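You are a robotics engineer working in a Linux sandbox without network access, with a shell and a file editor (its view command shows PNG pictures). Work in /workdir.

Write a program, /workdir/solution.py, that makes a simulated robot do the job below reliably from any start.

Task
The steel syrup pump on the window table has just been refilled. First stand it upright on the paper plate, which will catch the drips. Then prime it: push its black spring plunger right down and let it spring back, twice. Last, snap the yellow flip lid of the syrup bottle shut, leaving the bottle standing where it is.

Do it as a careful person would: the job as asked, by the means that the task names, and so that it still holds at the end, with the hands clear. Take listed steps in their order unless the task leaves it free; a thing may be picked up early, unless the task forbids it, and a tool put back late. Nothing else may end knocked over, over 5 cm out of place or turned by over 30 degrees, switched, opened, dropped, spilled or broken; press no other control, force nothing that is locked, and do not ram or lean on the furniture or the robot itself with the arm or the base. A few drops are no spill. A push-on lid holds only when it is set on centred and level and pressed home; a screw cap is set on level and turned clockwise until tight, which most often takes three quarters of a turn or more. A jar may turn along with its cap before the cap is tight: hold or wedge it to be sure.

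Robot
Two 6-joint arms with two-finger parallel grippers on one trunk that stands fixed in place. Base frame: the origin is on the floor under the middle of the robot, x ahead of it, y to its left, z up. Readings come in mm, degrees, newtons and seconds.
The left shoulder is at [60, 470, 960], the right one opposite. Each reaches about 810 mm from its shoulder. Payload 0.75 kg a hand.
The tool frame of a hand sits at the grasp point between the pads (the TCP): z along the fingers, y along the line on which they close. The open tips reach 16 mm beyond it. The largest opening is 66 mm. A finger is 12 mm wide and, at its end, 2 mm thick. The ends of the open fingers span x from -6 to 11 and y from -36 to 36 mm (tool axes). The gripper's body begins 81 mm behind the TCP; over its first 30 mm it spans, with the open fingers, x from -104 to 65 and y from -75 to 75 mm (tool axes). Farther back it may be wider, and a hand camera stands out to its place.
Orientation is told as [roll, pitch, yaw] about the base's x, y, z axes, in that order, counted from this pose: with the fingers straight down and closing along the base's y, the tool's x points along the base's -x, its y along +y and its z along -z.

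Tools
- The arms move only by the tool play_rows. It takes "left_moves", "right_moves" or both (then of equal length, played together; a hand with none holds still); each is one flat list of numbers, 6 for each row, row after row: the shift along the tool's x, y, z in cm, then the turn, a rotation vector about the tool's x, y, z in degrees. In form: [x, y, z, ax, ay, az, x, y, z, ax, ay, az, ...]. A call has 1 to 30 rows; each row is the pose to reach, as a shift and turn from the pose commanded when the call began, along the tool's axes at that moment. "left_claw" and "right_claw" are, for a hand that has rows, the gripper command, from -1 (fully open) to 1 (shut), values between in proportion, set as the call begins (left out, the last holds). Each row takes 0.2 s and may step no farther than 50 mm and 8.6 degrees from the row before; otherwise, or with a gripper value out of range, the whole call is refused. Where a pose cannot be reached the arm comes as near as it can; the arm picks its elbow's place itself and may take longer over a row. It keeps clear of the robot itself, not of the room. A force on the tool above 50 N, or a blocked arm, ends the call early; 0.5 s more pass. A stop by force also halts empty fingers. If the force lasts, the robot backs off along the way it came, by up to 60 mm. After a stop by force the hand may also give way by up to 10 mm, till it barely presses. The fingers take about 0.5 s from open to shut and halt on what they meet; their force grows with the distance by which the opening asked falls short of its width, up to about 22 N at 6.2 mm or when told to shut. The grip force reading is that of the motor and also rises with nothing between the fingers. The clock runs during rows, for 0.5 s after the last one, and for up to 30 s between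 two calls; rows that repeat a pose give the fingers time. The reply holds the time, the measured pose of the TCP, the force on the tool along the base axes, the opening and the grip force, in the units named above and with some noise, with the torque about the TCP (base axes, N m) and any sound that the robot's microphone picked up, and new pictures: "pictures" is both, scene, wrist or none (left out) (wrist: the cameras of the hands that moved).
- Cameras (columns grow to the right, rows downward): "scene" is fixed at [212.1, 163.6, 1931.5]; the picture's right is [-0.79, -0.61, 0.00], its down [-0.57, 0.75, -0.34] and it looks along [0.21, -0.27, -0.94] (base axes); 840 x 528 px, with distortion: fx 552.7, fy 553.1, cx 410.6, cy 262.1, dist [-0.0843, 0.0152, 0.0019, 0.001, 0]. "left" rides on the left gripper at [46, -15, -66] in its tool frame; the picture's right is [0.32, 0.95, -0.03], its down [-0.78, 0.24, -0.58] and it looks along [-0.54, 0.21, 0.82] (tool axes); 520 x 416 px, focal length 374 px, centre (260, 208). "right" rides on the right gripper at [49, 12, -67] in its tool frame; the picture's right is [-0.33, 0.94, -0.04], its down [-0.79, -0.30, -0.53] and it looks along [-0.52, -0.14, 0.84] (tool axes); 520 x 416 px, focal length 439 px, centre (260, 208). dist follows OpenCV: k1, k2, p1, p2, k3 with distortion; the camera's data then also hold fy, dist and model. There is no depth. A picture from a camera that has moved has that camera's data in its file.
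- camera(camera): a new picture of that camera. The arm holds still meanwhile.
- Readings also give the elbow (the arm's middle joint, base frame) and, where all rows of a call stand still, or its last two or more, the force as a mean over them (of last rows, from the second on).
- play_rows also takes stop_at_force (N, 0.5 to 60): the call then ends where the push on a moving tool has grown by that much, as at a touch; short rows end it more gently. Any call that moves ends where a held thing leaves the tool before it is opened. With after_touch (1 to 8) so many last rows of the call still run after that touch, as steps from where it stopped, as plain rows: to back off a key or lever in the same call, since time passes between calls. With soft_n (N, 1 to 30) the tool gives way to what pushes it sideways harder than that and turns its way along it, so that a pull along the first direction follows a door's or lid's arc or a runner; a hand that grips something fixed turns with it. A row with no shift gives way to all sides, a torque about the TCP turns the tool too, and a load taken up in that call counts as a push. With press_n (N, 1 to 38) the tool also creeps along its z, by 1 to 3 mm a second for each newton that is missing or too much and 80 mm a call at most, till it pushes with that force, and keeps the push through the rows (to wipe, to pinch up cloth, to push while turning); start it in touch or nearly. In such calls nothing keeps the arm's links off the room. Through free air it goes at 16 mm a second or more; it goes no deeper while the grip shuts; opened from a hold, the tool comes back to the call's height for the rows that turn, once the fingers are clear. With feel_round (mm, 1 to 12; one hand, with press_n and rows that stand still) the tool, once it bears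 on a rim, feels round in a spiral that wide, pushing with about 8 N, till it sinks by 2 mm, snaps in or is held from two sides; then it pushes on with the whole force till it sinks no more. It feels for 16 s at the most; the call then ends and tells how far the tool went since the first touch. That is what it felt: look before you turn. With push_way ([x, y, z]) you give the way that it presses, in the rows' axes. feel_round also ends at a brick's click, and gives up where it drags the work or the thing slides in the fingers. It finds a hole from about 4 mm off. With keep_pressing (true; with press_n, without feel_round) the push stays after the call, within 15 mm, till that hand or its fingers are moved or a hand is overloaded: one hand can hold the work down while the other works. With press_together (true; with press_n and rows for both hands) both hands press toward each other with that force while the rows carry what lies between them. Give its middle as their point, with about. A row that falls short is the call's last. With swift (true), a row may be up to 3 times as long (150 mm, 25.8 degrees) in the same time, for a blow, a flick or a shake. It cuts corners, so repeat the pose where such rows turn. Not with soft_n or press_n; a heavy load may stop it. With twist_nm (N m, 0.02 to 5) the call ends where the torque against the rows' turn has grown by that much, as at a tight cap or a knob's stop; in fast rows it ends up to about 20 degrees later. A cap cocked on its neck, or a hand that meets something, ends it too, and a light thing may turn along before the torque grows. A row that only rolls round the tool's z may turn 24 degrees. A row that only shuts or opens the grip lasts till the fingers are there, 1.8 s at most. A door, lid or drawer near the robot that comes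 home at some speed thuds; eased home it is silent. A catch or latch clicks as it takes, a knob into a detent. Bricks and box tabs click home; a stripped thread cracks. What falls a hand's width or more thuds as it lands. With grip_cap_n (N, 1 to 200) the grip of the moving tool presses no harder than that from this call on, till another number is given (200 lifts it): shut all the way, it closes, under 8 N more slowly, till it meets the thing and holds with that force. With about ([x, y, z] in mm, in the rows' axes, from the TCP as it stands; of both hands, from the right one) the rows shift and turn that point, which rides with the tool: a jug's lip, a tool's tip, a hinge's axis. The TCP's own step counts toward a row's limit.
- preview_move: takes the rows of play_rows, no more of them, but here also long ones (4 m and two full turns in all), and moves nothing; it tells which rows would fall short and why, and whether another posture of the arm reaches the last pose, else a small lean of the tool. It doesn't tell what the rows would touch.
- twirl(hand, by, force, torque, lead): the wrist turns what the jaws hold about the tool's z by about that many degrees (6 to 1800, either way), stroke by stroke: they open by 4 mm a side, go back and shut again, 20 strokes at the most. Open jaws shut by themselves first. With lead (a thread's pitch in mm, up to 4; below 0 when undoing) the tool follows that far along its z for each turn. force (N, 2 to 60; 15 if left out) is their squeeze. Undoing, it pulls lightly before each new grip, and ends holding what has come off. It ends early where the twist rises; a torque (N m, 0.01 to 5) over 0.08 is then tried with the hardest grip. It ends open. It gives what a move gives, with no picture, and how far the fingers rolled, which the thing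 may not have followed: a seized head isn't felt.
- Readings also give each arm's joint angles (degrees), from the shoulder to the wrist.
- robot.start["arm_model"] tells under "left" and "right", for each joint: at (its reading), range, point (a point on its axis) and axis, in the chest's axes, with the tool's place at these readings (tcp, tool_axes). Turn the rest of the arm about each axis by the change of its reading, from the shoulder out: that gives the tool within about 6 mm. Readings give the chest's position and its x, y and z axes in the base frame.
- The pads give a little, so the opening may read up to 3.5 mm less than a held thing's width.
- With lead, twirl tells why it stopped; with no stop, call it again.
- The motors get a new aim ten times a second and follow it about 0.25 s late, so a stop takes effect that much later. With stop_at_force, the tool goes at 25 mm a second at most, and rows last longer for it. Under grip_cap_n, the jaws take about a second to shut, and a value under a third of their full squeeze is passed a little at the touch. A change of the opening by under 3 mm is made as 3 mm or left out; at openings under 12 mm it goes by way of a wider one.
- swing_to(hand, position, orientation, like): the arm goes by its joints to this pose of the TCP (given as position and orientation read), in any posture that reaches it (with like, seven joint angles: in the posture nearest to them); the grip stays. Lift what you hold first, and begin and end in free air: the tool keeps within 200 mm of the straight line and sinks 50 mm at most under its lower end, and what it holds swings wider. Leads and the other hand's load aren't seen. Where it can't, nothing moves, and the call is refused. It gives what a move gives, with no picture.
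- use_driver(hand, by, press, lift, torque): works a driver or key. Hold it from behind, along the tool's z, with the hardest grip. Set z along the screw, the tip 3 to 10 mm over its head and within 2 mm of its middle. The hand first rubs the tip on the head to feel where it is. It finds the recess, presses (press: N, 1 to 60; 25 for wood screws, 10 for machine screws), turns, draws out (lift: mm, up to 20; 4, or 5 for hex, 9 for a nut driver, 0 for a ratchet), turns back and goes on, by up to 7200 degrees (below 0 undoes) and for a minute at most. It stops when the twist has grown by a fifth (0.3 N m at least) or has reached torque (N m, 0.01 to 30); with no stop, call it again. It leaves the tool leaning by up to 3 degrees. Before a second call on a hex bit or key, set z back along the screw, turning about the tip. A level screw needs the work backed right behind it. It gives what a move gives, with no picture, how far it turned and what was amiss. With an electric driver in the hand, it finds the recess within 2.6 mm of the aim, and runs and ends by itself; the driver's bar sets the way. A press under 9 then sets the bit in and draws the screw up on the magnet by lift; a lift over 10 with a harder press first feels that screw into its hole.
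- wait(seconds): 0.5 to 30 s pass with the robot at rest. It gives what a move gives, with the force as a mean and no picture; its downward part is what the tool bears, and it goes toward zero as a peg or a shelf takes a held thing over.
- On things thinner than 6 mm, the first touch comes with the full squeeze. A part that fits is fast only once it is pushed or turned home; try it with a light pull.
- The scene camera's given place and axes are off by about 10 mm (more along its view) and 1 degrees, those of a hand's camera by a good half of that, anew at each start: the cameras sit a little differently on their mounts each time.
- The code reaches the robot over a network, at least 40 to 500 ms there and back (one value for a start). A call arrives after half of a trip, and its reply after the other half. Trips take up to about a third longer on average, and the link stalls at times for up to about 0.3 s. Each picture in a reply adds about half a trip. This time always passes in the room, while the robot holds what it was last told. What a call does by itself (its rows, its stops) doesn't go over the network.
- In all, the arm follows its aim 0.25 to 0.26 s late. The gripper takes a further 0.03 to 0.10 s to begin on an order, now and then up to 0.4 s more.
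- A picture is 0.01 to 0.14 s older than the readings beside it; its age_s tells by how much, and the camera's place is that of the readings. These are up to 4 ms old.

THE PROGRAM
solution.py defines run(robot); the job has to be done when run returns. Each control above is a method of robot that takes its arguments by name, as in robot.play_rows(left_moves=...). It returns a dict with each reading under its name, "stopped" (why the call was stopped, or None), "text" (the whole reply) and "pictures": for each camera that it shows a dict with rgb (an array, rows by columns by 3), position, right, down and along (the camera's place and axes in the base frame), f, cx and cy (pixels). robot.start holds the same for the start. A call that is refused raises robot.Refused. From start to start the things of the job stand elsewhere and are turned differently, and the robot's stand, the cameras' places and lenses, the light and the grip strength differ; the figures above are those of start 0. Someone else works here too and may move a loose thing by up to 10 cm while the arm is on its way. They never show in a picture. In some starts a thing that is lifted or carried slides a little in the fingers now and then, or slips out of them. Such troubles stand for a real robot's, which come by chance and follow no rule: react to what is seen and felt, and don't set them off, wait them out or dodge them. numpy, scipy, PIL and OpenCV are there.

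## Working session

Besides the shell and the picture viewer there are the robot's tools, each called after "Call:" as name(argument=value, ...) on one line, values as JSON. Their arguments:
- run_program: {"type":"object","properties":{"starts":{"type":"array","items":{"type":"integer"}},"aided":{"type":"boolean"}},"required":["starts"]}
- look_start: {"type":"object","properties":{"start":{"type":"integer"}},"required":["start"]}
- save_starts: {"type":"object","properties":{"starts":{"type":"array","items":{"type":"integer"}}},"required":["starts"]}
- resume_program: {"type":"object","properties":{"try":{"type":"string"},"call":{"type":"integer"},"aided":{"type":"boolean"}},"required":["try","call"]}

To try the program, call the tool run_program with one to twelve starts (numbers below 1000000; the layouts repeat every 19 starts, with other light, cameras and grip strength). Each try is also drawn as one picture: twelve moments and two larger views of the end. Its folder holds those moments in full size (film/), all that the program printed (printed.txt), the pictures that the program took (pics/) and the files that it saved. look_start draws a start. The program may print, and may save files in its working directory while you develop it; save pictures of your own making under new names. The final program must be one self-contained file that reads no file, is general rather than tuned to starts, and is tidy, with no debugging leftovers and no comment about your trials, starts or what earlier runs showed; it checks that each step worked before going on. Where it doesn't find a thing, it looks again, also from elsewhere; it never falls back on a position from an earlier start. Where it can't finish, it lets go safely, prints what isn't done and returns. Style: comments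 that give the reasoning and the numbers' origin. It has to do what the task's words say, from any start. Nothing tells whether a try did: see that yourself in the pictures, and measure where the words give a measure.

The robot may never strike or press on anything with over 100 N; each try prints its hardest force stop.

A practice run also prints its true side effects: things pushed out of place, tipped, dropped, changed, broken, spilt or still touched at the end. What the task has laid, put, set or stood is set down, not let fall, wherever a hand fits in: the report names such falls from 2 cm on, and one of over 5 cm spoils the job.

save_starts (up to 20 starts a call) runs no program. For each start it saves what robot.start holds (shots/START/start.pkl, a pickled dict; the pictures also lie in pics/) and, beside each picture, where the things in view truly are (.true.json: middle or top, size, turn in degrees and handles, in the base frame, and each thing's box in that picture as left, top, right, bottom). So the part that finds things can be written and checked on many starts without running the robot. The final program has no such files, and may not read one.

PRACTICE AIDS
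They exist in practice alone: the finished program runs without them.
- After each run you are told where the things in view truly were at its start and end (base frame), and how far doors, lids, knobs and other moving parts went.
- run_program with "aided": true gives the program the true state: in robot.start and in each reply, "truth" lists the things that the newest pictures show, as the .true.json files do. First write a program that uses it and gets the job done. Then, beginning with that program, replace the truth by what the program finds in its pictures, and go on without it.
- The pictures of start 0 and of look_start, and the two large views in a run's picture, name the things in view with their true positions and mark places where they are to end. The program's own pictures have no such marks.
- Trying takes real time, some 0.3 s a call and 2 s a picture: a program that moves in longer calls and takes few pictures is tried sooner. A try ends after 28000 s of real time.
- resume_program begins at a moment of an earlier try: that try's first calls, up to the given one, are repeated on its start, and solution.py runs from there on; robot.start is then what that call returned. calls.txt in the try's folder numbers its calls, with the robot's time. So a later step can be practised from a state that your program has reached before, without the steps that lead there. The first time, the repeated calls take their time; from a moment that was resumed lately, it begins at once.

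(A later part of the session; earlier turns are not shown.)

```bash
cd /workdir && ls -la . src dev && wc -l src/*.py && cat src/*.py | head -700
```

```text
.:
total 164
drwxr-xr-x   8 agent agent  4096 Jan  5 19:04 .
drwxr-xr-x  22 root  root   4096 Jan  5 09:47 ..
drwxr-xr-x   2 agent agent  4096 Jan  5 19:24 dev
-rw-r--r--   1 agent agent 65300 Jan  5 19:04 final_v1.py
drwxr-xr-x   2 agent agent  4096 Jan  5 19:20 pics
drwxr-xr-x 112 agent agent  4096 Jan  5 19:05 runs
drwxr-xr-x  82 agent agent  4096 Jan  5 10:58 shots
-rw-r--r--   1 agent agent 69340 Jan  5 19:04 solution.py
drwxr-xr-x   2 agent agent  4096 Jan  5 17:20 src
drwxr-xr-x   3 agent agent  4096 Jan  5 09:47 start0

dev:
total 232
drwxr-xr-x 2 agent agent 4096 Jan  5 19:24 .
drwxr-xr-x 8 agent agent 4096 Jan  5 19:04 ..
-rw-r--r-- 1 agent agent 1090 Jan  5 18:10 b1.py
-rw-r--r-- 1 agent agent  600 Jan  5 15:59 calls.py
-rw-r--r-- 1 agent agent 2399 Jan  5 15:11 dbg.py
-rw-r--r-- 1 agent agent 1054 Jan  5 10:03 e1.py
-rw-r--r-- 1 agent agent 1420 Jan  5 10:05 e2.py
-rw-r--r-- 1 agent agent 4262 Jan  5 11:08 e3.py
-rw-r--r-- 1 agent agent 1988 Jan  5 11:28 e4.py
-rw-r--r-- 1 agent agent  629 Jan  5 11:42 e5.py
-rw-r--r-- 1 agent agent 1143 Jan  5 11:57 e6.py
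-rw-r--r-- 1 agent agent  935 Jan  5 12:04 e7.py
-rw-r--r-- 1 agent agent 1050 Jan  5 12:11 e8.py
-rw-r--r-- 1 agent agent  318 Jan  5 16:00 e9.py
-rw-r--r-- 1 agent agent 1302 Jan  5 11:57 ecommon.py
-rw-r--r-- 1 agent agent 1178 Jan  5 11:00 f1.py
-rw-r--r-- 1 agent agent 2767 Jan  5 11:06 f2.py
-rw-r--r-- 1 agent agent 1019 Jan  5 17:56 fake.py
-rw-r--r-- 1 agent agent  677 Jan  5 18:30 final.py
-rw-r--r-- 1 agent agent  394 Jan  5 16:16 g1.py
-rw-r--r-- 1 agent agent  910 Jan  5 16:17 g2.py
-rw-r--r-- 1 agent agent 1154 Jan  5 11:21 k1.py
-rw-r--r-- 1 agent agent 1108 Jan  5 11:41 k2.py
-rw-r--r-- 1 agent agent 1090 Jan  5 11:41 k3.py
-rw-r--r-- 1 agent agent 1606 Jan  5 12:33 lib.py
-rw-r--r-- 1 agent agent   51 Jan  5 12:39 mk.sh
-rw-r--r-- 1 agent agent  568 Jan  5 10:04 mont.py
-rw-r--r-- 1 agent agent 6428 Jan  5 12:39 old_arm.py
-rw-r--r-- 1 agent agent   53 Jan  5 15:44 only1.py
-rw-r--r-- 1 agent agent 1661 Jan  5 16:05 p1.py
-rw-r--r-- 1 agent agent 1046 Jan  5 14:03 p2.py
-rw-r--r-- 1 agent agent 1271 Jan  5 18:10 p3.py
-rw-r--r-- 1 agent agent  603 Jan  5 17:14 p4.py
-rw-r--r-- 1 agent agent 1226 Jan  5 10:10 rect.py
-rw-r--r-- 1 agent agent  595 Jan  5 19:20 s1.py
-rw-r--r-- 1 agent agent  631 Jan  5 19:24 s2.py
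-rw-r--r-- 1 agent agent 2594 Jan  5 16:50 sum.py
-rw-r--r-- 1 agent agent  965 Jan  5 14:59 t1.py
-rw-r--r-- 1 agent agent 1378 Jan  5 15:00 t2.py
-rw-r--r-- 1 agent agent  826 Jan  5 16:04 t3.py
-rw-r--r-- 1 agent agent 1327 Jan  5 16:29 t4.py
-rw-r--r-- 1 agent agent 1384 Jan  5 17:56 t5.py
-rw-r--r-- 1 agent agent  914 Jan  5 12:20 v0.py
-rw-r--r-- 1 agent agent 1702 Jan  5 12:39 v1.py
-rw-r--r-- 1 agent agent 1551 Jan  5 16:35 v10.py
-rw-r--r-- 1 agent agent  840 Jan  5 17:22 v11.py
-rw-r--r-- 1 agent agent 1395 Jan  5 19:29 v12.py
-rw-r--r-- 1 agent agent  990 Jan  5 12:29 v2.py
-rw-r--r-- 1 agent agent 1291 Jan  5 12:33 v3.py
-rw-r--r-- 1 agent agent 2234 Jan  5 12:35 v4.py
-rw-r--r-- 1 agent agent  443 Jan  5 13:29 v5.py
-rw-r--r-- 1 agent agent 2329 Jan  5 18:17 v6.py
-rw-r--r-- 1 agent agent 1173 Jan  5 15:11 v7.py
-rw-r--r-- 1 agent agent  463 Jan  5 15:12 v8.py
-rw-r--r-- 1 agent agent 1117 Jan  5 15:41 v9.py
-rw-r--r-- 1 agent agent 3933 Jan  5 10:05 xlib.py

src:
total 92
drwxr-xr-x 2 agent agent  4096 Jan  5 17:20 .
drwxr-xr-x 8 agent agent  4096 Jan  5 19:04 ..
-rw-r--r-- 1 agent agent  3310 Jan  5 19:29 a_head.py
-rw-r--r-- 1 agent agent  7256 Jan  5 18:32 b_view.py
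-rw-r--r-- 1 agent agent  2300 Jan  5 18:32 c_fingers.py
-rw-r--r-- 1 agent agent 12501 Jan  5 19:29 d_things.py
-rw-r--r-- 1 agent agent 11765 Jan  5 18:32 e_arm.py
-rw-r--r-- 1 agent agent  7646 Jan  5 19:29 f_table.py
-rw-r--r-- 1 agent agent 12887 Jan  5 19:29 g_job.py
-rw-r--r-- 1 agent agent  8920 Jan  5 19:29 h_press.py
-rw-r--r-- 1 agent agent  1268 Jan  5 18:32 i_run.py
  105 src/a_head.py
  139 src/b_view.py
   44 src/c_fingers.py
  245 src/d_things.py
  230 src/e_arm.py
  171 src/f_table.py
  264 src/g_job.py
  198 src/h_press.py
   33 src/i_run.py
 1429 total
"""Stand the syrup pump on the plate, prime it twice, and snap the bottle's lid shut.

The arms' readings and the cameras' mounts are each off by up to a centimetre, which
is more than the pump's neck or the lid forgive.  So the scene camera only says roughly
where things are; each hand camera is first lined up with its own fingers, and then
measures a thing from close by, in the posture in which the hand will touch it.

Units: mm, degrees, newtons; base frame unless said otherwise.
"""
import contextlib
import itertools
from collections import namedtuple

import cv2
import numpy as np
from scipy.spatial.transform import Rotation

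UP = np.array([0.0, 0.0, 1.0])

# The pump's outline, fitted to close pictures: (radius, height from the top of the knob).
PUMP_HEIGHT, PUMP_RADIUS = 234.0, 55.0
KNOB_TOP, KNOB_FOOT = (17.2, -0.7), (18.0, -18.3)
NECK_TOP, NECK_FOOT = (14.2, -34.4), (19.9, -56.7)
SHOULDER, BODY_TOP = (52.5, -64.4), (PUMP_RADIUS, -69.0)
PUMP_PROFILE = [KNOB_TOP, KNOB_FOOT, (4.5, -18.4), (4.5, -34.3), NECK_TOP, NECK_FOOT, SHOULDER, BODY_TOP]
SPOUT_LENGTH, SPOUT_DEPTH = 100.0, 10.0
STROKE = 13.0                # the plunger's travel, a little less than its bare stem

# A 9-inch paper plate.
PLATE_RADIUS, PLATE_HEIGHT, PLATE_FLOOR = 117.5, 20.0, 7.0

# A bottle of middle size; real ones are up to a tenth larger or smaller all over.
BOTTLE_HEIGHT, BOTTLE_RADIUS = 162.0, 35.0
CAP_RADIUS, CAP_HEIGHT, LID_THICKNESS = 18.5, 15.0, 9.0
HINGE = np.array([CAP_RADIUS, 0.0, 1.0])      # from the middle of the cap's top
HALF_OPEN = 60.0                              # a lid left open stands past upright, a folded one under 30

# A dining table; the real height is taken from the pictures.
USUAL_TABLE = 770.0


class Trouble(Exception):
    """A step has gone wrong; the text says how."""


class Stopped(Trouble):
    """The robot has ended a move early."""


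# ---------------------------------------------------------------- geometry

def unit(v):
    return v / np.linalg.norm(v, axis=-1, keepdims=True)


def heading(azimuth):
    """Level unit vector(s) for azimuth(s) in degrees."""
    a = np.radians(azimuth)
    return np.stack([np.cos(a), np.sin(a), np.zeros_like(a)], axis=-1)


def azimuth_of(v):
    return np.degrees(np.arctan2(v[1], v[0]))


def dip_of(v):
    return np.degrees(np.arctan2(-v[2], np.hypot(v[0], v[1])))


def wrapped(angle):
    return (angle + 180) % 360 - 180


def at_height(point, height):
    return np.r_[point[:2], height]


def level_distance(a, b):
    return np.linalg.norm((a - b)[..., :2], axis=-1)


def turn(rotation_vector):
    return Rotation.from_rotvec(rotation_vector, degrees=True).as_matrix()


def turn_vector(matrix):
    return Rotation.from_matrix(matrix).as_rotvec(degrees=True)


def about_y(angle):
    c, s = np.cos(np.radians(angle)), np.sin(np.radians(angle))
    return np.array([[c, 0, s], [0, 1, 0], [-s, 0, c]])


def about_z(angle):
    c, s = np.cos(np.radians(angle)), np.sin(np.radians(angle))
    return np.array([[c, -s, 0], [s, c, 0], [0, 0, 1]])


def grid(*spans):
    """All points of a lattice, given as (half width, step) for each axis."""
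    ticks = [np.arange(-half, half + step / 2, step) for half, step in spans]
    return np.stack(np.meshgrid(*ticks, indexing="ij"), axis=-1).reshape(-1, len(spans))


# ---------------------------------------------------------------- pictures

def sample(image, pixels):
    """Bilinear lookup at pixels of any leading shape; 0 outside the picture."""
    flat = pixels.reshape(-1, 2).astype(np.float32)
    count = len(flat)
    flat = np.pad(flat, ((0, 1024 - count % 1024), (0, 0))).reshape(-1, 1024, 2)  # remap wants 2-D
    values = cv2.remap(image, flat, None, cv2.INTER_LINEAR)
    return values.reshape(-1, *image.shape[2:])[:count].reshape(pixels.shape[:-1] + image.shape[2:])


def edge_field(image):
    """Edge direction as (cos, sin) of the doubled angle, whatever the edge's contrast."""
    gy, gx = np.gradient(image, axis=(0, 1))
    strength = (gx * gx + gy * gy).sum(axis=2)
    floor = 6 * np.percentile(strength, 35) + 5e-5           # the camera's grain
    field = np.dstack([(gx * gx - gy * gy).sum(axis=2), (2 * gx * gy).sum(axis=2)])
    return field / (strength + floor)[..., None]


class View:
    """A picture with its camera; the columns of axes are right, down and along."""

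    def __init__(self, picture, position=None, axes=None):
        self.picture = picture
        self.position = np.array(picture["position"] if position is None else position, float)
        if axes is None:
            axes = np.column_stack([picture[key] for key in ("right", "down", "along")])
        self.axes = axes
        self.rgb = cv2.GaussianBlur(np.asarray(picture["rgb"], np.float32) / 255, (0, 0), 0.8)
        # The root lifts the edges among dark things (fingers, knob, table).
        self.tone = np.sqrt(self.rgb + 0.02)
        self.grey = self.tone.min(axis=2)
        self.free = np.pad(np.ones(np.subtract(self.grey.shape, 8), np.float32), 4)
        self.edges = {}

    def project(self, points):
        p = self.picture
        local = (points - self.position) @ self.axes
        depth = np.maximum(local[..., 2], 1.0)
        x, y = local[..., 0] / depth, local[..., 1] / depth
        if p.get("dist") is not None:
            k1, k2, p1, p2, k3 = p["dist"]
            r2 = np.minimum(x * x + y * y, 1.5)      # the polynomial folds back far outside
            gain = 1 + r2 * (k1 + r2 * (k2 + r2 * k3))
            x, y = (x * gain + 2 * p1 * x * y + p2 * (r2 + 2 * x * x),
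                    y * gain + 2 * p2 * x * y + p1 * (r2 + 2 * y * y))
        return np.stack([p["cx"] - 0.5 + p["f"] * x,
                         p["cy"] - 0.5 + p.get("fy", p["f"]) * y], axis=-1)

    def shows(self, pixels):
        return sample(self.free, pixels) > 0.5

    def covered_by(self, corners):
        """The pixels that a convex body covers."""
        hull = cv2.convexHull(np.round(self.project(corners) * 8).astype(np.int32))
        return cv2.fillConvexPoly(np.zeros(self.grey.shape, np.uint8), hull, 1, shift=3) > 0

    def values(self, image, points, shifts):
        """The image's values at the points, one row for each shift of them."""
        return sample(image, self.project(points + shifts[:, None]))

    def middle(self, height):
        """Where the camera's axis meets that height."""
        return self.position + self.axes[:, 2] * (height - self.position[2]) / self.axes[2, 2]

    def pixel_size(self, point):
        """Millimetres per pixel at that point."""
        return (point - self.position) @ self.axes[:, 2] / self.picture["f"]

    def normals(self, points, tangents):
        along = unit(self.project(points + 0.1 * tangents) - self.project(points) + 1e-9)
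        return np.stack([-along[..., 1], along[..., 0]], axis=-1)

    def agreement(self, points, tangents, shifts, blur):
        """For each shift of an outline, how well the picture's edges run along it."""
        nx, ny = self.normals(points + shifts.mean(axis=0), tangents).T
        if blur not in self.edges:
            self.edges[blur] = cv2.GaussianBlur(edge_field(self.tone), (0, 0), blur)
        field = self.values(self.edges[blur], points, shifts)
        return (field[..., 0] * (nx * nx - ny * ny) + field[..., 1] * 2 * nx * ny).mean(axis=1)

    def nearest_edges(self, points, tangents, reach):
        """Across an outline, the best edge within reach pixels: places, normals, weights."""
        pixels, normals = self.project(points), self.normals(points, tangents)
        steps = np.arange(-reach - 1, reach + 1.1, 0.5)
        line = pixels[:, None] + steps[:, None] * normals[:, None]
        side = normals[:, None, ::-1] * [1, -1]
        profile = sum(sample(self.tone, line + k * side) for k in (-1.5, 0, 1.5)) / 3
        slope = np.linalg.norm(profile[:, 2:] - profile[:, :-2], axis=2)
        before, here, after = slope[:, :-2], slope[:, 1:-1], slope[:, 2:]
        steps = steps[2:-2]
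        merit = np.where((here >= before) & (here > after), here / (here + 0.03), 0)
        best = np.argmax(merit * np.exp(-0.5 * (steps / reach) ** 2), axis=1)
        pick = np.arange(len(points)), best
        vertex = (before - after)[pick] / np.minimum((before - 2 * here + after)[pick], -1e-9)
        offsets = steps[best] + 0.25 * np.clip(vertex, -1, 1)
        inside = self.shows(line[:, 0]) & self.shows(line[:, -1])
        weights = np.clip(3 * merit[pick] - 0.6, 0, 1) * inside   # grain alone stays under 0.2
        return pixels + offsets[:, None] * normals, normals, weights


def fit_outline(view, outline, start, spread, prior=None, first_reach=8):
    """Fit a model's parameters to a view's edges, searching fewer pixels wide each round.

    outline(parameters, view) gives points, their tangents and whether each can be seen.
    spread is how far each parameter is expected to lie from its prior.  Returns the
    parameters and the share of the visible outline that lies on an edge.
    """
    x = np.array(start, float)
    prior = x.copy() if prior is None else np.array(prior, float)
    spread = np.array(spread, float)
    for reach in np.round(np.geomspace(first_reach, 2, 6)).tolist() + [2]:
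        points, tangents, seen = outline(x, view)
        edges, normals, weights = view.nearest_edges(points, tangents, reach)
        pixels = view.project(points)
        nudged = [view.project(outline(x + step, view)[0]) for step in np.diag(spread * 1e-3)]
        rows = ((np.array(nudged) - pixels) * normals).sum(axis=2).T * 1e3
        gaps = ((edges - pixels) * normals).sum(axis=1)
        weights, visible = weights * seen, seen & view.shows(pixels)
        step = np.zeros(len(x))
        for _ in range(4):
            # Stray edges are weighted down; the 1/4 says that neighbours err together.
            w = weights / (1 + ((gaps - rows @ step) / (reach / 3)) ** 2) / 4
            step = np.linalg.solve((rows.T * w) @ rows + np.eye(len(x)),
                                   (rows.T * w) @ gaps + (prior - x) / spread)
        x += step * spread
    on_edge = (np.abs(gaps - rows @ step) < 1.5) * weights
    return x, on_edge.sum() / max(visible.sum(), len(visible) / 4)


def segments(ends, count):
    """Points and tangents along straight edges, given as pairs of end points."""
    ends = np.array(ends, float)
    start, span = ends[:, :1], ends[:, 1:] - ends[:, :1]
    points = start + span * ((np.arange(count) + 0.5) / count)[:, None]
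    return points.reshape(-1, 3), np.repeat(unit(span[:, 0]), count, axis=0)


# ---------------------------------------------------------------- the fingers

# A finger is a hollow wedge.  Its edges were fitted to hand-camera pictures (tool axes):
# the end runs from x = -0.9 to 9.2 at z = 16.1, and the slopes are per mm back from it.
TIP_LOW, TIP_HIGH, TIP_Z, TIP_THICKNESS = -0.9, 9.2, 16.1, 1.3
< truncated lines 346-509 >
...[:3] + x[3] * BOTTLE_HEIGHT * UP
    eye = (view.position - top) @ axes / x[3]
    swing = about_y(x[5])
    cap = joined([ring(CAP_RADIUS, 0, 32), ring(CAP_RADIUS, -CAP_HEIGHT, 20),
                  flanks((CAP_RADIUS, -1), (CAP_RADIUS, 1 - CAP_HEIGHT), eye, 3)])
    lid = joined([ring(CAP_RADIUS, 1, 28), ring(CAP_RADIUS - 0.5, LID_THICKNESS, 28)])
    points, tangents = joined([cap, (HINGE + (lid[0] - HINGE) @ swing.T, lid[1] @ swing.T)])

    def in_disc(path, low, high):
        return (level_distance(path, 0) < CAP_RADIUS - 0.7) & (path[..., 2] > low) & (path[..., 2] < high)

    path = rays(points, eye)
    inside = in_disc(path, -CAP_HEIGHT, 0) | in_disc(HINGE + (path - HINGE) @ swing, 1, LID_THICKNESS)
    return top + x[3] * points @ axes.T, tangents @ axes.T, ~inside.any(axis=1)


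def cap_and_lid(view, outline):
    """The pixels inside the bottle's outline, whose last two rings of 28 points are the lid."""
    return view.covered_by(outline[:-56]) | view.covered_by(outline[-56:])


def yellowness(view):
    """How yellow each pixel is, and whether that is strong enough for the bottle."""
    red, green, blue = np.moveaxis(view.rgb, 2, 0)
    yellow = np.minimum(red, green) - blue
    return yellow, (yellow > 0.27 * view.rgb.max(axis=2) + 0.02).astype(np.float32)


def track_bottle(view, last, reach, doubt):
    """From close by, a bottle that was seen before; its lid may stand at any angle."""
    foot = last.cap - last.size * BOTTLE_HEIGHT * UP
    shifts, blur = search_lattice(view, last.cap, reach, doubt)
    yellow = yellowness(view)[0]
    collar = last.cap + ring(0.6 * CAP_RADIUS, -5, 8)[0]
    shifts = shifts[view.values(yellow, collar, shifts).min(axis=1) > 0.1]
    if not len(shifts):
        return None

    def merit(x, share):
        """A shut lid is a mere circle, which also fits a bare cap: the longer outline wins."""
        points, _, seen = bottle_outline(x, view)
        area = np.where(yellow > 0.05, 1, -3)[cap_and_lid(view, points)].sum() * view.pixel_size(points[0]) ** 2
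        return share + 0.4 * area / (np.pi * (x[3] * CAP_RADIUS) ** 2)

    def fit(start):
        prior = np.r_[start[:2], foot[2], last.size, last.hinge, start[5:]]
        # The foot is some 300 mm from the camera, so size and height count about equally.
        spread = [30, 30, doubt, doubt / 300, 12, 12, 2, 2]
        return fit_outline(view, bottle_outline, start, spread, prior, 3 * blur)

    starts = []
    for grown, turned, angle in itertools.product((-doubt, 0, doubt), (-10, 0, 10), range(0, 151, 10)):
        lid = [last.size + grown / 100, last.hinge + turned, angle, 0, 0]
        guess = last.cap - lid[0] * BOTTLE_HEIGHT * UP
        points, tangents, seen = bottle_outline(np.r_[guess, lid], view)
        scores = view.agreement(points[seen], tangents[seen], shifts, blur)
        starts.append((np.r_[guess + shifts[scores.argmax()], lid], scores.max()))
    starts.sort(key=lambda start: merit(*start))
    x, quality = max((fit(start) for start, _ in starts[-8:]), key=lambda result: merit(*result))
    dbg("track", x, x[3], quality, merit(x, quality))
    if quality < (0.5 if x[5] < 15 else 0.65):        # the seam under a shut lid hardly shows
        return None
    return Bottle(x[:3] + x[3] * BOTTLE_HEIGHT * UP, *x[3:6])


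def fit_bottle(view, caps, lids, doubt, blur):
    """The best fit, and its quality, that starts from these caps and (hinge, angle) pairs."""
    middle = ring(0.6 * CAP_RADIUS, 0, 8)[0]
    yellow, strong = yellowness(view)
    # The lid has the cap's hue; the amber body lies about 0.15 further toward red.
    red, green, blue = np.moveaxis(view.rgb, 2, 0)
    hue = (green - blue) / np.maximum(red - blue, 0.02)
    hue -= np.median(view.values(hue, middle, caps[:1]))
    capness = np.where(strong, np.clip(2.2 + 25 * hue, -1, 1), -1) * view.free

    def merit(x):
        """The model should cover what has the cap's hue, with its outline along edges.

        Lid and cap have the same size; the cap is the brighter of the two.
        """
        outline, along, seen = bottle_outline(x, view)
        area = capness[cap_and_lid(view, outline)].sum() * (view.pixel_size(caps[0]) / CAP_RADIUS) ** 2 / np.pi
        return (0.5 * area + view.agreement(outline[seen], along[seen], np.zeros((1, 3)), blur)[0]
                + 2 * view.values(yellow, middle, outline[None, :32].mean(axis=1)).mean())

    def fit(start):
        return fit_outline(view, bottle_outline, start, [30, 30, doubt, 0.08, 12, 12, 2, 2], None, 3 * blur)

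    starts = sorted((np.r_[cap - BOTTLE_HEIGHT * UP, 1, lid, 0, 0] for cap in caps for lid in lids), key=merit)
    x, quality = max(map(fit, starts[-6:]), key=lambda result: merit(result[0]))
    dbg("bottle", x, quality, merit(x))
    return x, quality if merit(x) > 1 else 0


def find_bottle(view, foot, reach, doubt, last):
    """The bottle, by its bright yellow cap, and the way that its lid stands."""
    near = foot + BOTTLE_HEIGHT * UP
    points, tangents = ring(CAP_RADIUS, 0, 24)
    middle = near + 0.6 * points[::3]
    shifts, blur = search_lattice(view, near, reach, doubt)
    yellow, strong = yellowness(view)
    shifts = shifts[view.values(strong, middle, shifts).mean(axis=1) > 0.8]
    # A chair's seat may be as yellow, but it is far larger.
    shifts = shifts[view.values(strong, near + 4 * points, shifts).mean(axis=1) < 0.5]
    scores = (view.values(yellow, middle, shifts).mean(axis=1)
              + view.agreement(near + points, tangents, shifts, blur)) if len(shifts) else []
    # A lid that is down hides where its hinge is, so it is looked for only once it is known to be.
    if last and last.angle < HALF_OPEN:
        lids = [(last.hinge, angle) for angle in range(5, 150, 20)]
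    else:
        lids = list(itertools.product(range(-180, 180, 12), (100, 118, 134, 148)))
    # The syrup on the plate is yellow too, so each yellow patch gets a fit of its own.
    fits = []
    for patch in best_places(shifts, scores, 3 * CAP_RADIUS):
        inside = level_distance(shifts, patch) < 3 * CAP_RADIUS
        caps = near + best_places(shifts[inside], scores[inside], 10)
        fits.append(fit_bottle(view, caps, lids, doubt, blur))
    x, quality = max(fits, key=lambda result: result[1], default=(None, 0))
    return Bottle(x[:3] + x[3] * BOTTLE_HEIGHT * UP, *x[3:6]) if quality > 0.6 else None


# ---------------------------------------------------------------- the arms

# Link lengths and the crank of the upper arm, as worked out from arm_model.
UPPER_ARM, FOREARM, HAND, CRANK = 305.9, 300.0, 199.7, 11.23
# The joints' ranges less a margin.  The elbow stays a little bent, and the wrist bent
# to one side, so that no path meets a singular posture.
JOINT_LOW = np.array([-130.0, -90.0, 25.0, -160.0, 12.0, -165.0])
JOINT_HIGH = np.array([130.0, 67.0, 160.0, 160.0, 120.0, 165.0])
# Folded up, with the hand high and out of the scene camera's way.
PARKED = np.array([0.0, -19.0, 90.0, 0.0, 109.0, 0.0])
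LEVERS = np.array([10, 10, 7, 4, 4, 4])       # about as many mm does the hand go per degree
OPEN, SHUT, WIDEST = -1.0, 1.0, 66.0

# Measured by moving each joint to and fro, with and without a load.
STIFFNESS = np.array([2.0, 2.3, 4.0, 0.7, 1.0, 0.5])      # N m per degree
FRICTION = np.array([0.0, 0.8, 0.4, 0.1, 0.1, 0.1])       # degrees of lag, on the low side
OWN_SAG = 2.0                                             # the empty arm sags as under this load

# Balls (x, y, z, radius; tool axes) that cover the gripper behind its fingers:
# the rail, the camera, the bracket opposite, the motor and the wrist.
HAND_BALLS = np.array([(x, y, -97, 21) for x in (-15, 5) for y in (-56, -19, 19, 56)]
                      + [(50, 0, -82, 32), (-60, 0, -115, 26), (-95, 0, -122, 30),
                         (0, 0, -140, 42), (0, 0, -195, 42)], float)


def hand_axes(azimuth, dip):
    """Fingers pointing along azimuth and dip below level, with the camera on top.

    From there it looks down on the work, with the dark table behind it.
    """
    return about_z(azimuth) @ about_y(90 + dip) @ about_z(180)


def between(start, end, step=15.0):
    """Poses on the straight way from one pose to another, the first left out."""
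    shift, spin = end[0] - start[0], turn_vector(start[1].T @ end[1])
    count = int(max(np.linalg.norm(shift) / step, np.linalg.norm(spin) / (step / 4))) + 1
    return [(start[0] + shift * k / count, start[1] @ turn(spin * k / count))
            for k in range(1, count + 1)]


def allowed(path):
    return bool(np.all((np.array(path) > JOINT_LOW) & (np.array(path) < JOINT_HIGH)))


def ramp(start, end, count):
    """Evenly spaced values from start to end, the first left out."""
    return list(np.linspace(start, end, count + 1)[1:])


def sweep(start, end, step):
    """Postures from start to end, so many that no joint moves the hand by much over step mm."""
    return ramp(start, end, int(np.linalg.norm((end - start) * LEVERS) / step) + 1)


class Arm:
    """One arm: its kinematics, its last readings and the posture it was last told."""

    def __init__(self, robot, side):
        self.robot, self.side = robot, side
        self.shoulder = np.add(robot.start["chest position"], robot.start["arm_model"][side]["point"][1])
        self.skew = np.eye(3)           # the hand's true axes in the read ones, as far as known
        self.read(robot.start)
        self.aim = self.q
        self.way = np.zeros(6)          # the sense in which each joint was last driven
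        self.mount = None
        self.heard = ""

    def read(self, reply):
        self.position = np.array(reply[self.side + "_position"], float)
        angles = Rotation.from_euler("xyz", reply[self.side + "_orientation"], degrees=True)
        self.axes = angles.as_matrix() @ np.diag([-1.0, 1.0, -1.0]) @ self.skew
        self.q = self.joints((self.position, self.axes))
        self.force = np.array(reply[self.side + "_ft_force"], float)
        self.opening = reply[self.side + "_opening"]

    def bearing(self, point):
        return azimuth_of(point - self.shoulder)

    def links(self, q):
        """Elbow, wrist and the tool's pose at six joint angles."""
        waist = about_z(q[0])
        elbow = self.shoulder + UPPER_ARM * waist @ about_y(q[1] + CRANK)[:, 2]
        forearm = waist @ about_y(q[1] + q[2])
        wrist = elbow + FOREARM * forearm[:, 2]
        axes = forearm @ about_z(q[3]) @ about_y(q[4]) @ about_z(q[5])
        return elbow, wrist, (wrist + HAND * axes[:, 2], axes @ self.skew)

    def joints(self, pose):
        """Joint angles for a pose, elbow up; out of reach gives a straight elbow."""
        axes = pose[1] @ self.skew.T
        wrist = pose[0] - HAND * axes[:, 2] - self.shoulder
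        cosine = (wrist @ wrist - UPPER_ARM ** 2 - FOREARM ** 2) / (2 * UPPER_ARM * FOREARM)
        bend = np.arccos(np.clip(cosine, -1, 1))
        lean = (np.arctan2(np.hypot(wrist[0], wrist[1]), wrist[2])
                - np.arctan2(FOREARM * np.sin(bend), UPPER_ARM + FOREARM * np.cos(bend)))
        waist, lean, bend = azimuth_of(wrist), np.degrees(lean), np.degrees(bend)
        m = (about_z(waist) @ about_y(lean + bend)).T @ axes
        return np.r_[waist, lean - CRANK, bend + CRANK, np.degrees(
            [np.arctan2(m[1, 2], m[0, 2]), np.arccos(np.clip(m[2, 2], -1, 1)), np.arctan2(m[2, 1], -m[2, 0])])]

    def pose(self, q):
        return self.links(q)[2]

    def tipped(self, q, azimuth, height):
        """The posture with q's first three joints whose hand is tipped to bring the tool to height."""
        wrist, hand = self.links(q)[1], HAND * self.skew[2]
        dip = np.arcsin(np.clip((wrist[2] - height) / HAND, -1, 1)) + np.arctan2(hand[0], hand[2])
        axes = hand_axes(azimuth, np.degrees(dip))
        return self.joints((wrist + axes @ hand, axes))

    def give(self, q):
        """Degrees by which each joint yields to a newton hanging on the tool."""
        drops = [self.pose(q)[0][2] - self.pose(q + step)[0][2] for step in 0.01 * np.eye(6)]
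        return np.array(drops) / 1000 / np.radians(0.01) / STIFFNESS

    def load(self):
        """What hangs on the tool, to about 3 N, by the sag of the joints with little friction."""
        give = self.give(self.q)[2:5]
        return (self.q - self.aim)[2:5] @ give / (give @ give)

    def balls(self, path, opening):
        """Centres and radii of balls that cover fingers, hand and forearm along a path."""
        sections = (0, 12, 24, 36, 50, 70, 95)
        fingers = np.concatenate([finger_corners(opening, side, sections) for side in (-1, 1)])
        hand = np.r_[fingers, HAND_BALLS[:, :3]]
        centres = [np.r_[position + hand @ axes.T, np.linspace(elbow, wrist, 6)]
                   for elbow, wrist, (position, axes) in map(self.links, path)]
        return np.array(centres), np.r_[np.zeros(len(fingers)), HAND_BALLS[:, 3], np.full(6, 40.0)]

    def play(self, aims, **options):
        """Aim at postures, a row each.  A stop by the robot means that something is amiss."""
        poses = [self.pose(q) for q in [self.aim] + aims]
        poses = [pose for pair in itertools.pairwise(poses) for pose in between(*pair, 33)]
        for first in range(0, len(poses), 30):
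            position, axes = self.pose(self.aim)
            part = poses[first:first + 30]
            rows = [(self.skew @ ((p - position) @ axes) / 10, self.skew @ turn_vector(axes.T @ a))
                    for p, a in part]
            reply = self.robot.play_rows(**{self.side + "_moves": np.ravel(rows).tolist()}, **options)
            self.read(reply)
            self.heard += str(reply.get("heard", ""))
            self.aim = self.q if reply["stopped"] else self.joints(part[-1])
            if reply["stopped"]:
                raise Stopped(reply["stopped"])

    def follow(self, path, load=None, push=0.0):
        """Lead the joints along a path, each aimed ahead by what friction and load take.

        With load given, the sag is reckoned from it.  Otherwise it is taken as it reads
        now, so that repeating a move removes its error; push adds that much downward force.
        """
        sag = self.q + FRICTION * self.way - self.aim - push * self.give(self.q)
        aims = []
        for last, q in itertools.pairwise([self.q] + path):
            self.way = np.where(np.abs(q - last) > 0.03, np.sign(q - last), self.way)
            if load is not None:
                sag = (OWN_SAG + load) * self.give(q)
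            aims.append(q + FRICTION * self.way - sag)
        # Taking up the slack is spread over some rows; the last row lets the arm come to rest.
        self.play(sweep(self.aim, aims[0], 10) + aims[1:] + aims[-1:])

    def move(self, position, axes, step=12.0, load=None):
        """In a straight line, by about step millimetres a row."""
        path = [self.joints(pose) for pose in between((self.position, self.axes), (position, axes), step)]
        self.follow(path, load)
```

```bash
cd /workdir && cat src/c_fingers.py && sed -n 1,150p src/d_things.py
```

```text
# ---------------------------------------------------------------- the fingers

# A finger is a hollow wedge.  Its edges were fitted to hand-camera pictures (tool axes):
# the end runs from x = -0.9 to 9.2 at z = 16.1, and the slopes are per mm back from it.
TIP_LOW, TIP_HIGH, TIP_Z, TIP_THICKNESS = -0.9, 9.2, 16.1, 1.3
SLOPE_LOW, SLOPE_HIGH, SLOPE_INNER, SLOPE_OUTER = -0.345, 0.203, 0.091, 0.437
HOLLOW_X, HOLLOW_BACK = 3.05, 18.3


def finger_edges(opening):
    """The fingers' edges that the hand's camera sees, in tool axes."""
    high = np.array([TIP_HIGH, opening / 2, TIP_Z])
    low = np.array([TIP_LOW, opening / 2, TIP_Z])
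    outer = high + [0, TIP_THICKNESS, 0]
    hollow = np.array([HOLLOW_X, opening / 2 + SLOPE_INNER * HOLLOW_BACK, TIP_Z - HOLLOW_BACK])
    rising, falling = np.array([[SLOPE_HIGH, SLOPE_INNER, -1], [SLOPE_LOW, SLOPE_INNER, -1]])
    one = np.array([(high, low), (high, high + 36 * rising), (low, low + 36 * falling),
                    (outer, outer + 36 * np.array([SLOPE_HIGH, SLOPE_OUTER, -1])),
                    (hollow, hollow + 26 * rising), (hollow, hollow + 26 * falling)])
    return segments(np.concatenate([one, one * [1, -1, 1]]), 12)


def finger_corners(opening, side, backs):
    """The corners of one finger's cross sections, at these distances back from its end."""
    return np.array([(x, side * (opening / 2 + y), TIP_Z - back) for back in backs
                     for x in (TIP_LOW + SLOPE_LOW * back, TIP_HIGH + SLOPE_HIGH * back)
                     for y in (0, TIP_THICKNESS + SLOPE_OUTER * back)])


def fit_mount(view, opening):
    """Where a hand's camera truly sits, from its fingers; view is given in tool axes."""
    points, tangents = finger_edges(opening)
    # Four times the stated error of the mount, which is largest along the view.
    shifts = grid((13, 1), (13, 1), (26, 2)) @ view.axes.T
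    shift = shifts[view.agreement(points[::3], tangents[::3], shifts, 2.0).argmax()]

    def outline(x, _):
        moved = (points + x[:3] - view.position) @ turn(x[3:]).T + view.position
        return moved, tangents, np.ones(len(points), bool)

    x, quality = fit_outline(view, outline, np.r_[shift, 0, 0, 0], [5] * 3 + [0.5] * 3, np.zeros(6))
    return view.position - x[:3], turn(x[3:]).T @ view.axes, quality


# ---------------------------------------------------------------- finding the things

# The top of the knob, the spout's azimuth, and the turn off upright.
Pump = namedtuple("Pump", "top spout lean")
# The middle of the cap's top, the scale, the hinge's azimuth from there, and the lid's angle.
Bottle = namedtuple("Bottle", "cap size hinge angle")


def ring(radius, height, count):
    """Points and tangents of a level circle round the origin."""
    azimuths = np.arange(count) * 360 / count
    return radius * heading(azimuths) + height * UP, heading(azimuths + 90)


def flanks(upper, lower, eye, count):
    """The two straight outlines of a cone between (radius, height) ends, as seen from eye."""
    slope = (upper[0] - lower[0]) / (upper[1] - lower[1])
    width = (upper[0] + slope * (eye[2] - upper[1])) / max(np.hypot(eye[0], eye[1]), 1)
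    half = np.degrees(np.arccos(np.clip(width, -1, 1)))
    return segments([[radius * heading(azimuth_of(eye) + side) + height * UP
                      for radius, height in (upper, lower)] for side in (-half, half)], count)


def joined(parts):
    return tuple(np.concatenate(column) for column in zip(*parts))


def rays(points, eye):
    """Samples of the first 10 cm from each point toward the eye, to see what hides it."""
    return points[:, None] + np.geomspace(2, 100, 22)[:, None] * unit(eye - points)[:, None]


def best_places(shifts, scores, apart, count=3):
    """The best few shifts that lie apart from each other."""
    places = []
    while len(shifts) and len(places) < count:
        places.append(shifts[scores.argmax()])
        others = np.linalg.norm(shifts - places[-1], axis=1) >= apart
        shifts, scores = shifts[others], scores[others]
    return places


def search_lattice(view, near, reach, doubt):
    """Shifts to try, and the blur in pixels that bridges the gaps between them."""
    size = view.pixel_size(near)
    step = max(1.5 * size, reach / 80, 3.0)
    heights = (0, 1) if size > 1 else (2 * doubt, doubt)     # from afar, height hardly shows
    return grid((reach, step), (reach, step), heights), float(np.clip(step / size / 2, 1, 6))


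def find_plate(view, near, reach, doubt):
    """The middle of the plate's rim, within reach of near; doubt is that of its height."""
    points, tangents = ring(PLATE_RADIUS, 0, 96)
    shifts = grid((reach, 8), (reach, 8), (0, 1))
    inner, middle, outer = (view.values(view.grey, near + points[::4] * scale, shifts)
                            for scale in (0.7, 0.92, 1.08))
    scores = np.clip(np.minimum(inner, middle) - outer, 0, 0.15).mean(axis=1) / 0.15
    centre, quality = fit_outline(view, lambda x, _: (x + points, tangents, True),
                                  near + shifts[scores.argmax()], [30, 30, doubt])
    dbg("plate", centre, quality, scores.max())
    # A third of the rim is enough: the arm and the pump may hide the rest.
    return centre if min(quality, scores.max()) > 0.35 else None


def pump_outline(x, view):
    """x holds the top of the knob and the pump's lean about the base's x and y."""
    axes = turn([x[3], x[4], 0])
    eye = (view.position - x[:3]) @ axes
    points, tangents = joined([
        ring(*SHOULDER, 48), ring(*BODY_TOP, 48), ring(*KNOB_TOP, 28), ring(*KNOB_FOOT, 28),
        ring(*NECK_TOP, 20), ring(*NECK_FOOT, 28), flanks((KNOB_FOOT[0], -3), KNOB_FOOT, eye, 4),
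        flanks(NECK_TOP, NECK_FOOT, eye, 5), flanks(BODY_TOP, (BODY_TOP[0], -150), eye, 6)])
    path = rays(points, eye)
    radii, heights = np.transpose(PUMP_PROFILE)
    seen = (level_distance(path, 0) > np.interp(-path[..., 2], -heights, radii, left=0) - 1).all(axis=1)
    # The rounded shoulder shows an edge only where its surface turns away from the eye.
    sight = eye - points[:48]
    outward, upward = (sight * unit(points[:48] * [1, 1, 0])).sum(axis=1), sight[:, 2]
    bevel = 2 * outward + upward > 0
    seen[:96] &= np.r_[~bevel, bevel & (outward < 0.1 * upward)]
    return x[:3] + points @ axes.T, tangents @ axes.T, seen


def find_pump(view, near, reach, doubt, spout=None):
    """The pump, by its outline and by its black knob over a bright shoulder."""
    points, tangents, seen = pump_outline(np.r_[near, 0, 0], view)
    shifts, blur = search_lattice(view, near, reach, doubt)
    knob = view.values(view.grey, near + ring(10, -8, 6)[0], shifts).max(axis=1)
    shoulder = np.percentile(view.values(view.grey, near + ring(42, -62, 12)[0], shifts), 60, axis=1)
    contrast = np.clip(shoulder - knob, 0, 0.25)
    shifts, contrast = shifts[contrast > 0.08], contrast[contrast > 0.08]
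    if not len(shifts):
        return None
    scores = contrast + view.agreement(points[seen][::2], tangents[seen][::2], shifts, blur)

    def fit(start):
        return fit_outline(view, pump_outline, start, [30, 30, doubt, 4, 4],
                           np.r_[start[:2], near[2], 0, 0], 3 * blur)

    fits = [fit(np.r_[near + shift, 0, 0]) for shift in best_places(shifts, scores, 6, 6)]
    x, quality = max(fits + [fit(x) for x, _ in fits], key=lambda result: result[1])
    dbg("pump", x, quality, scores.max())
    if quality < 0.57:
        return None
    if spout is None:
        sides = segments([[(25, y, -SPOUT_DEPTH), (SPOUT_LENGTH - 8, y, -SPOUT_DEPTH)] for y in (-3, 3)], 12)
        spout = max(range(-180, 180, 4), key=lambda azimuth: view.agreement(
            *(part @ about_z(azimuth).T for part in sides), x[None, :3], blur))
    return Pump(x[:3], spout, np.r_[x[3:], 0])


def knob_height(view, pump):
    """The height of the knob's top, wherever it is on its stroke."""
    points, tangents = joined([ring(*KNOB_TOP, 28), ring(*KNOB_FOOT, 28)])
    shifts = grid((0, 1), (0, 1), (STROKE / 2 + 1, 0.5)) - STROKE / 2 * UP
    return (pump.top + shifts[view.agreement(pump.top + points, tangents, shifts, 2.0).argmax()])[2]


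def bottle_outline(x, view):
    """x holds the bottle's foot, its scale, the hinge's azimuth, the lid's angle and the lean.

    One picture cannot tell size from distance, but the foot has to be on the table.
    """
    axes = turn([x[6], x[7], 0]) @ about_z(x[4])
    top = x[:3] + x[3] * BOTTLE_HEIGHT * UP
    eye = (view.position - top) @ axes / x[3]
    swing = about_y(x[5])
    cap = joined([ring(CAP_RADIUS, 0, 32), ring(CAP_RADIUS, -CAP_HEIGHT, 20),
                  flanks((CAP_RADIUS, -1), (CAP_RADIUS, 1 - CAP_HEIGHT), eye, 3)])
    lid = joined([ring(CAP_RADIUS, 1, 28), ring(CAP_RADIUS - 0.5, LID_THICKNESS, 28)])
    points, tangents = joined([cap, (HINGE + (lid[0] - HINGE) @ swing.T, lid[1] @ swing.T)])

    def in_disc(path, low, high):
        return (level_distance(path, 0) < CAP_RADIUS - 0.7) & (path[..., 2] > low) & (path[..., 2] < high)

    path = rays(points, eye)
    inside = in_disc(path, -CAP_HEIGHT, 0) | in_disc(HINGE + (path - HINGE) @ swing, 1, LID_THICKNESS)
    return top + x[3] * points @ axes.T, tangents @ axes.T, ~inside.any(axis=1)


def cap_and_lid(view, outline):
    """The pixels inside the bottle's outline, whose last two rings of 28 points are the lid."""
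    return view.covered_by(outline[:-56]) | view.covered_by(outline[-56:])


def yellowness(view):
    """How yellow each pixel is, and whether that is strong enough for the bottle."""
    red, green, blue = np.moveaxis(view.rgb, 2, 0)
    yellow = np.minimum(red, green) - blue
    return yellow, (yellow > 0.27 * view.rgb.max(axis=2) + 0.02).astype(np.float32)
```

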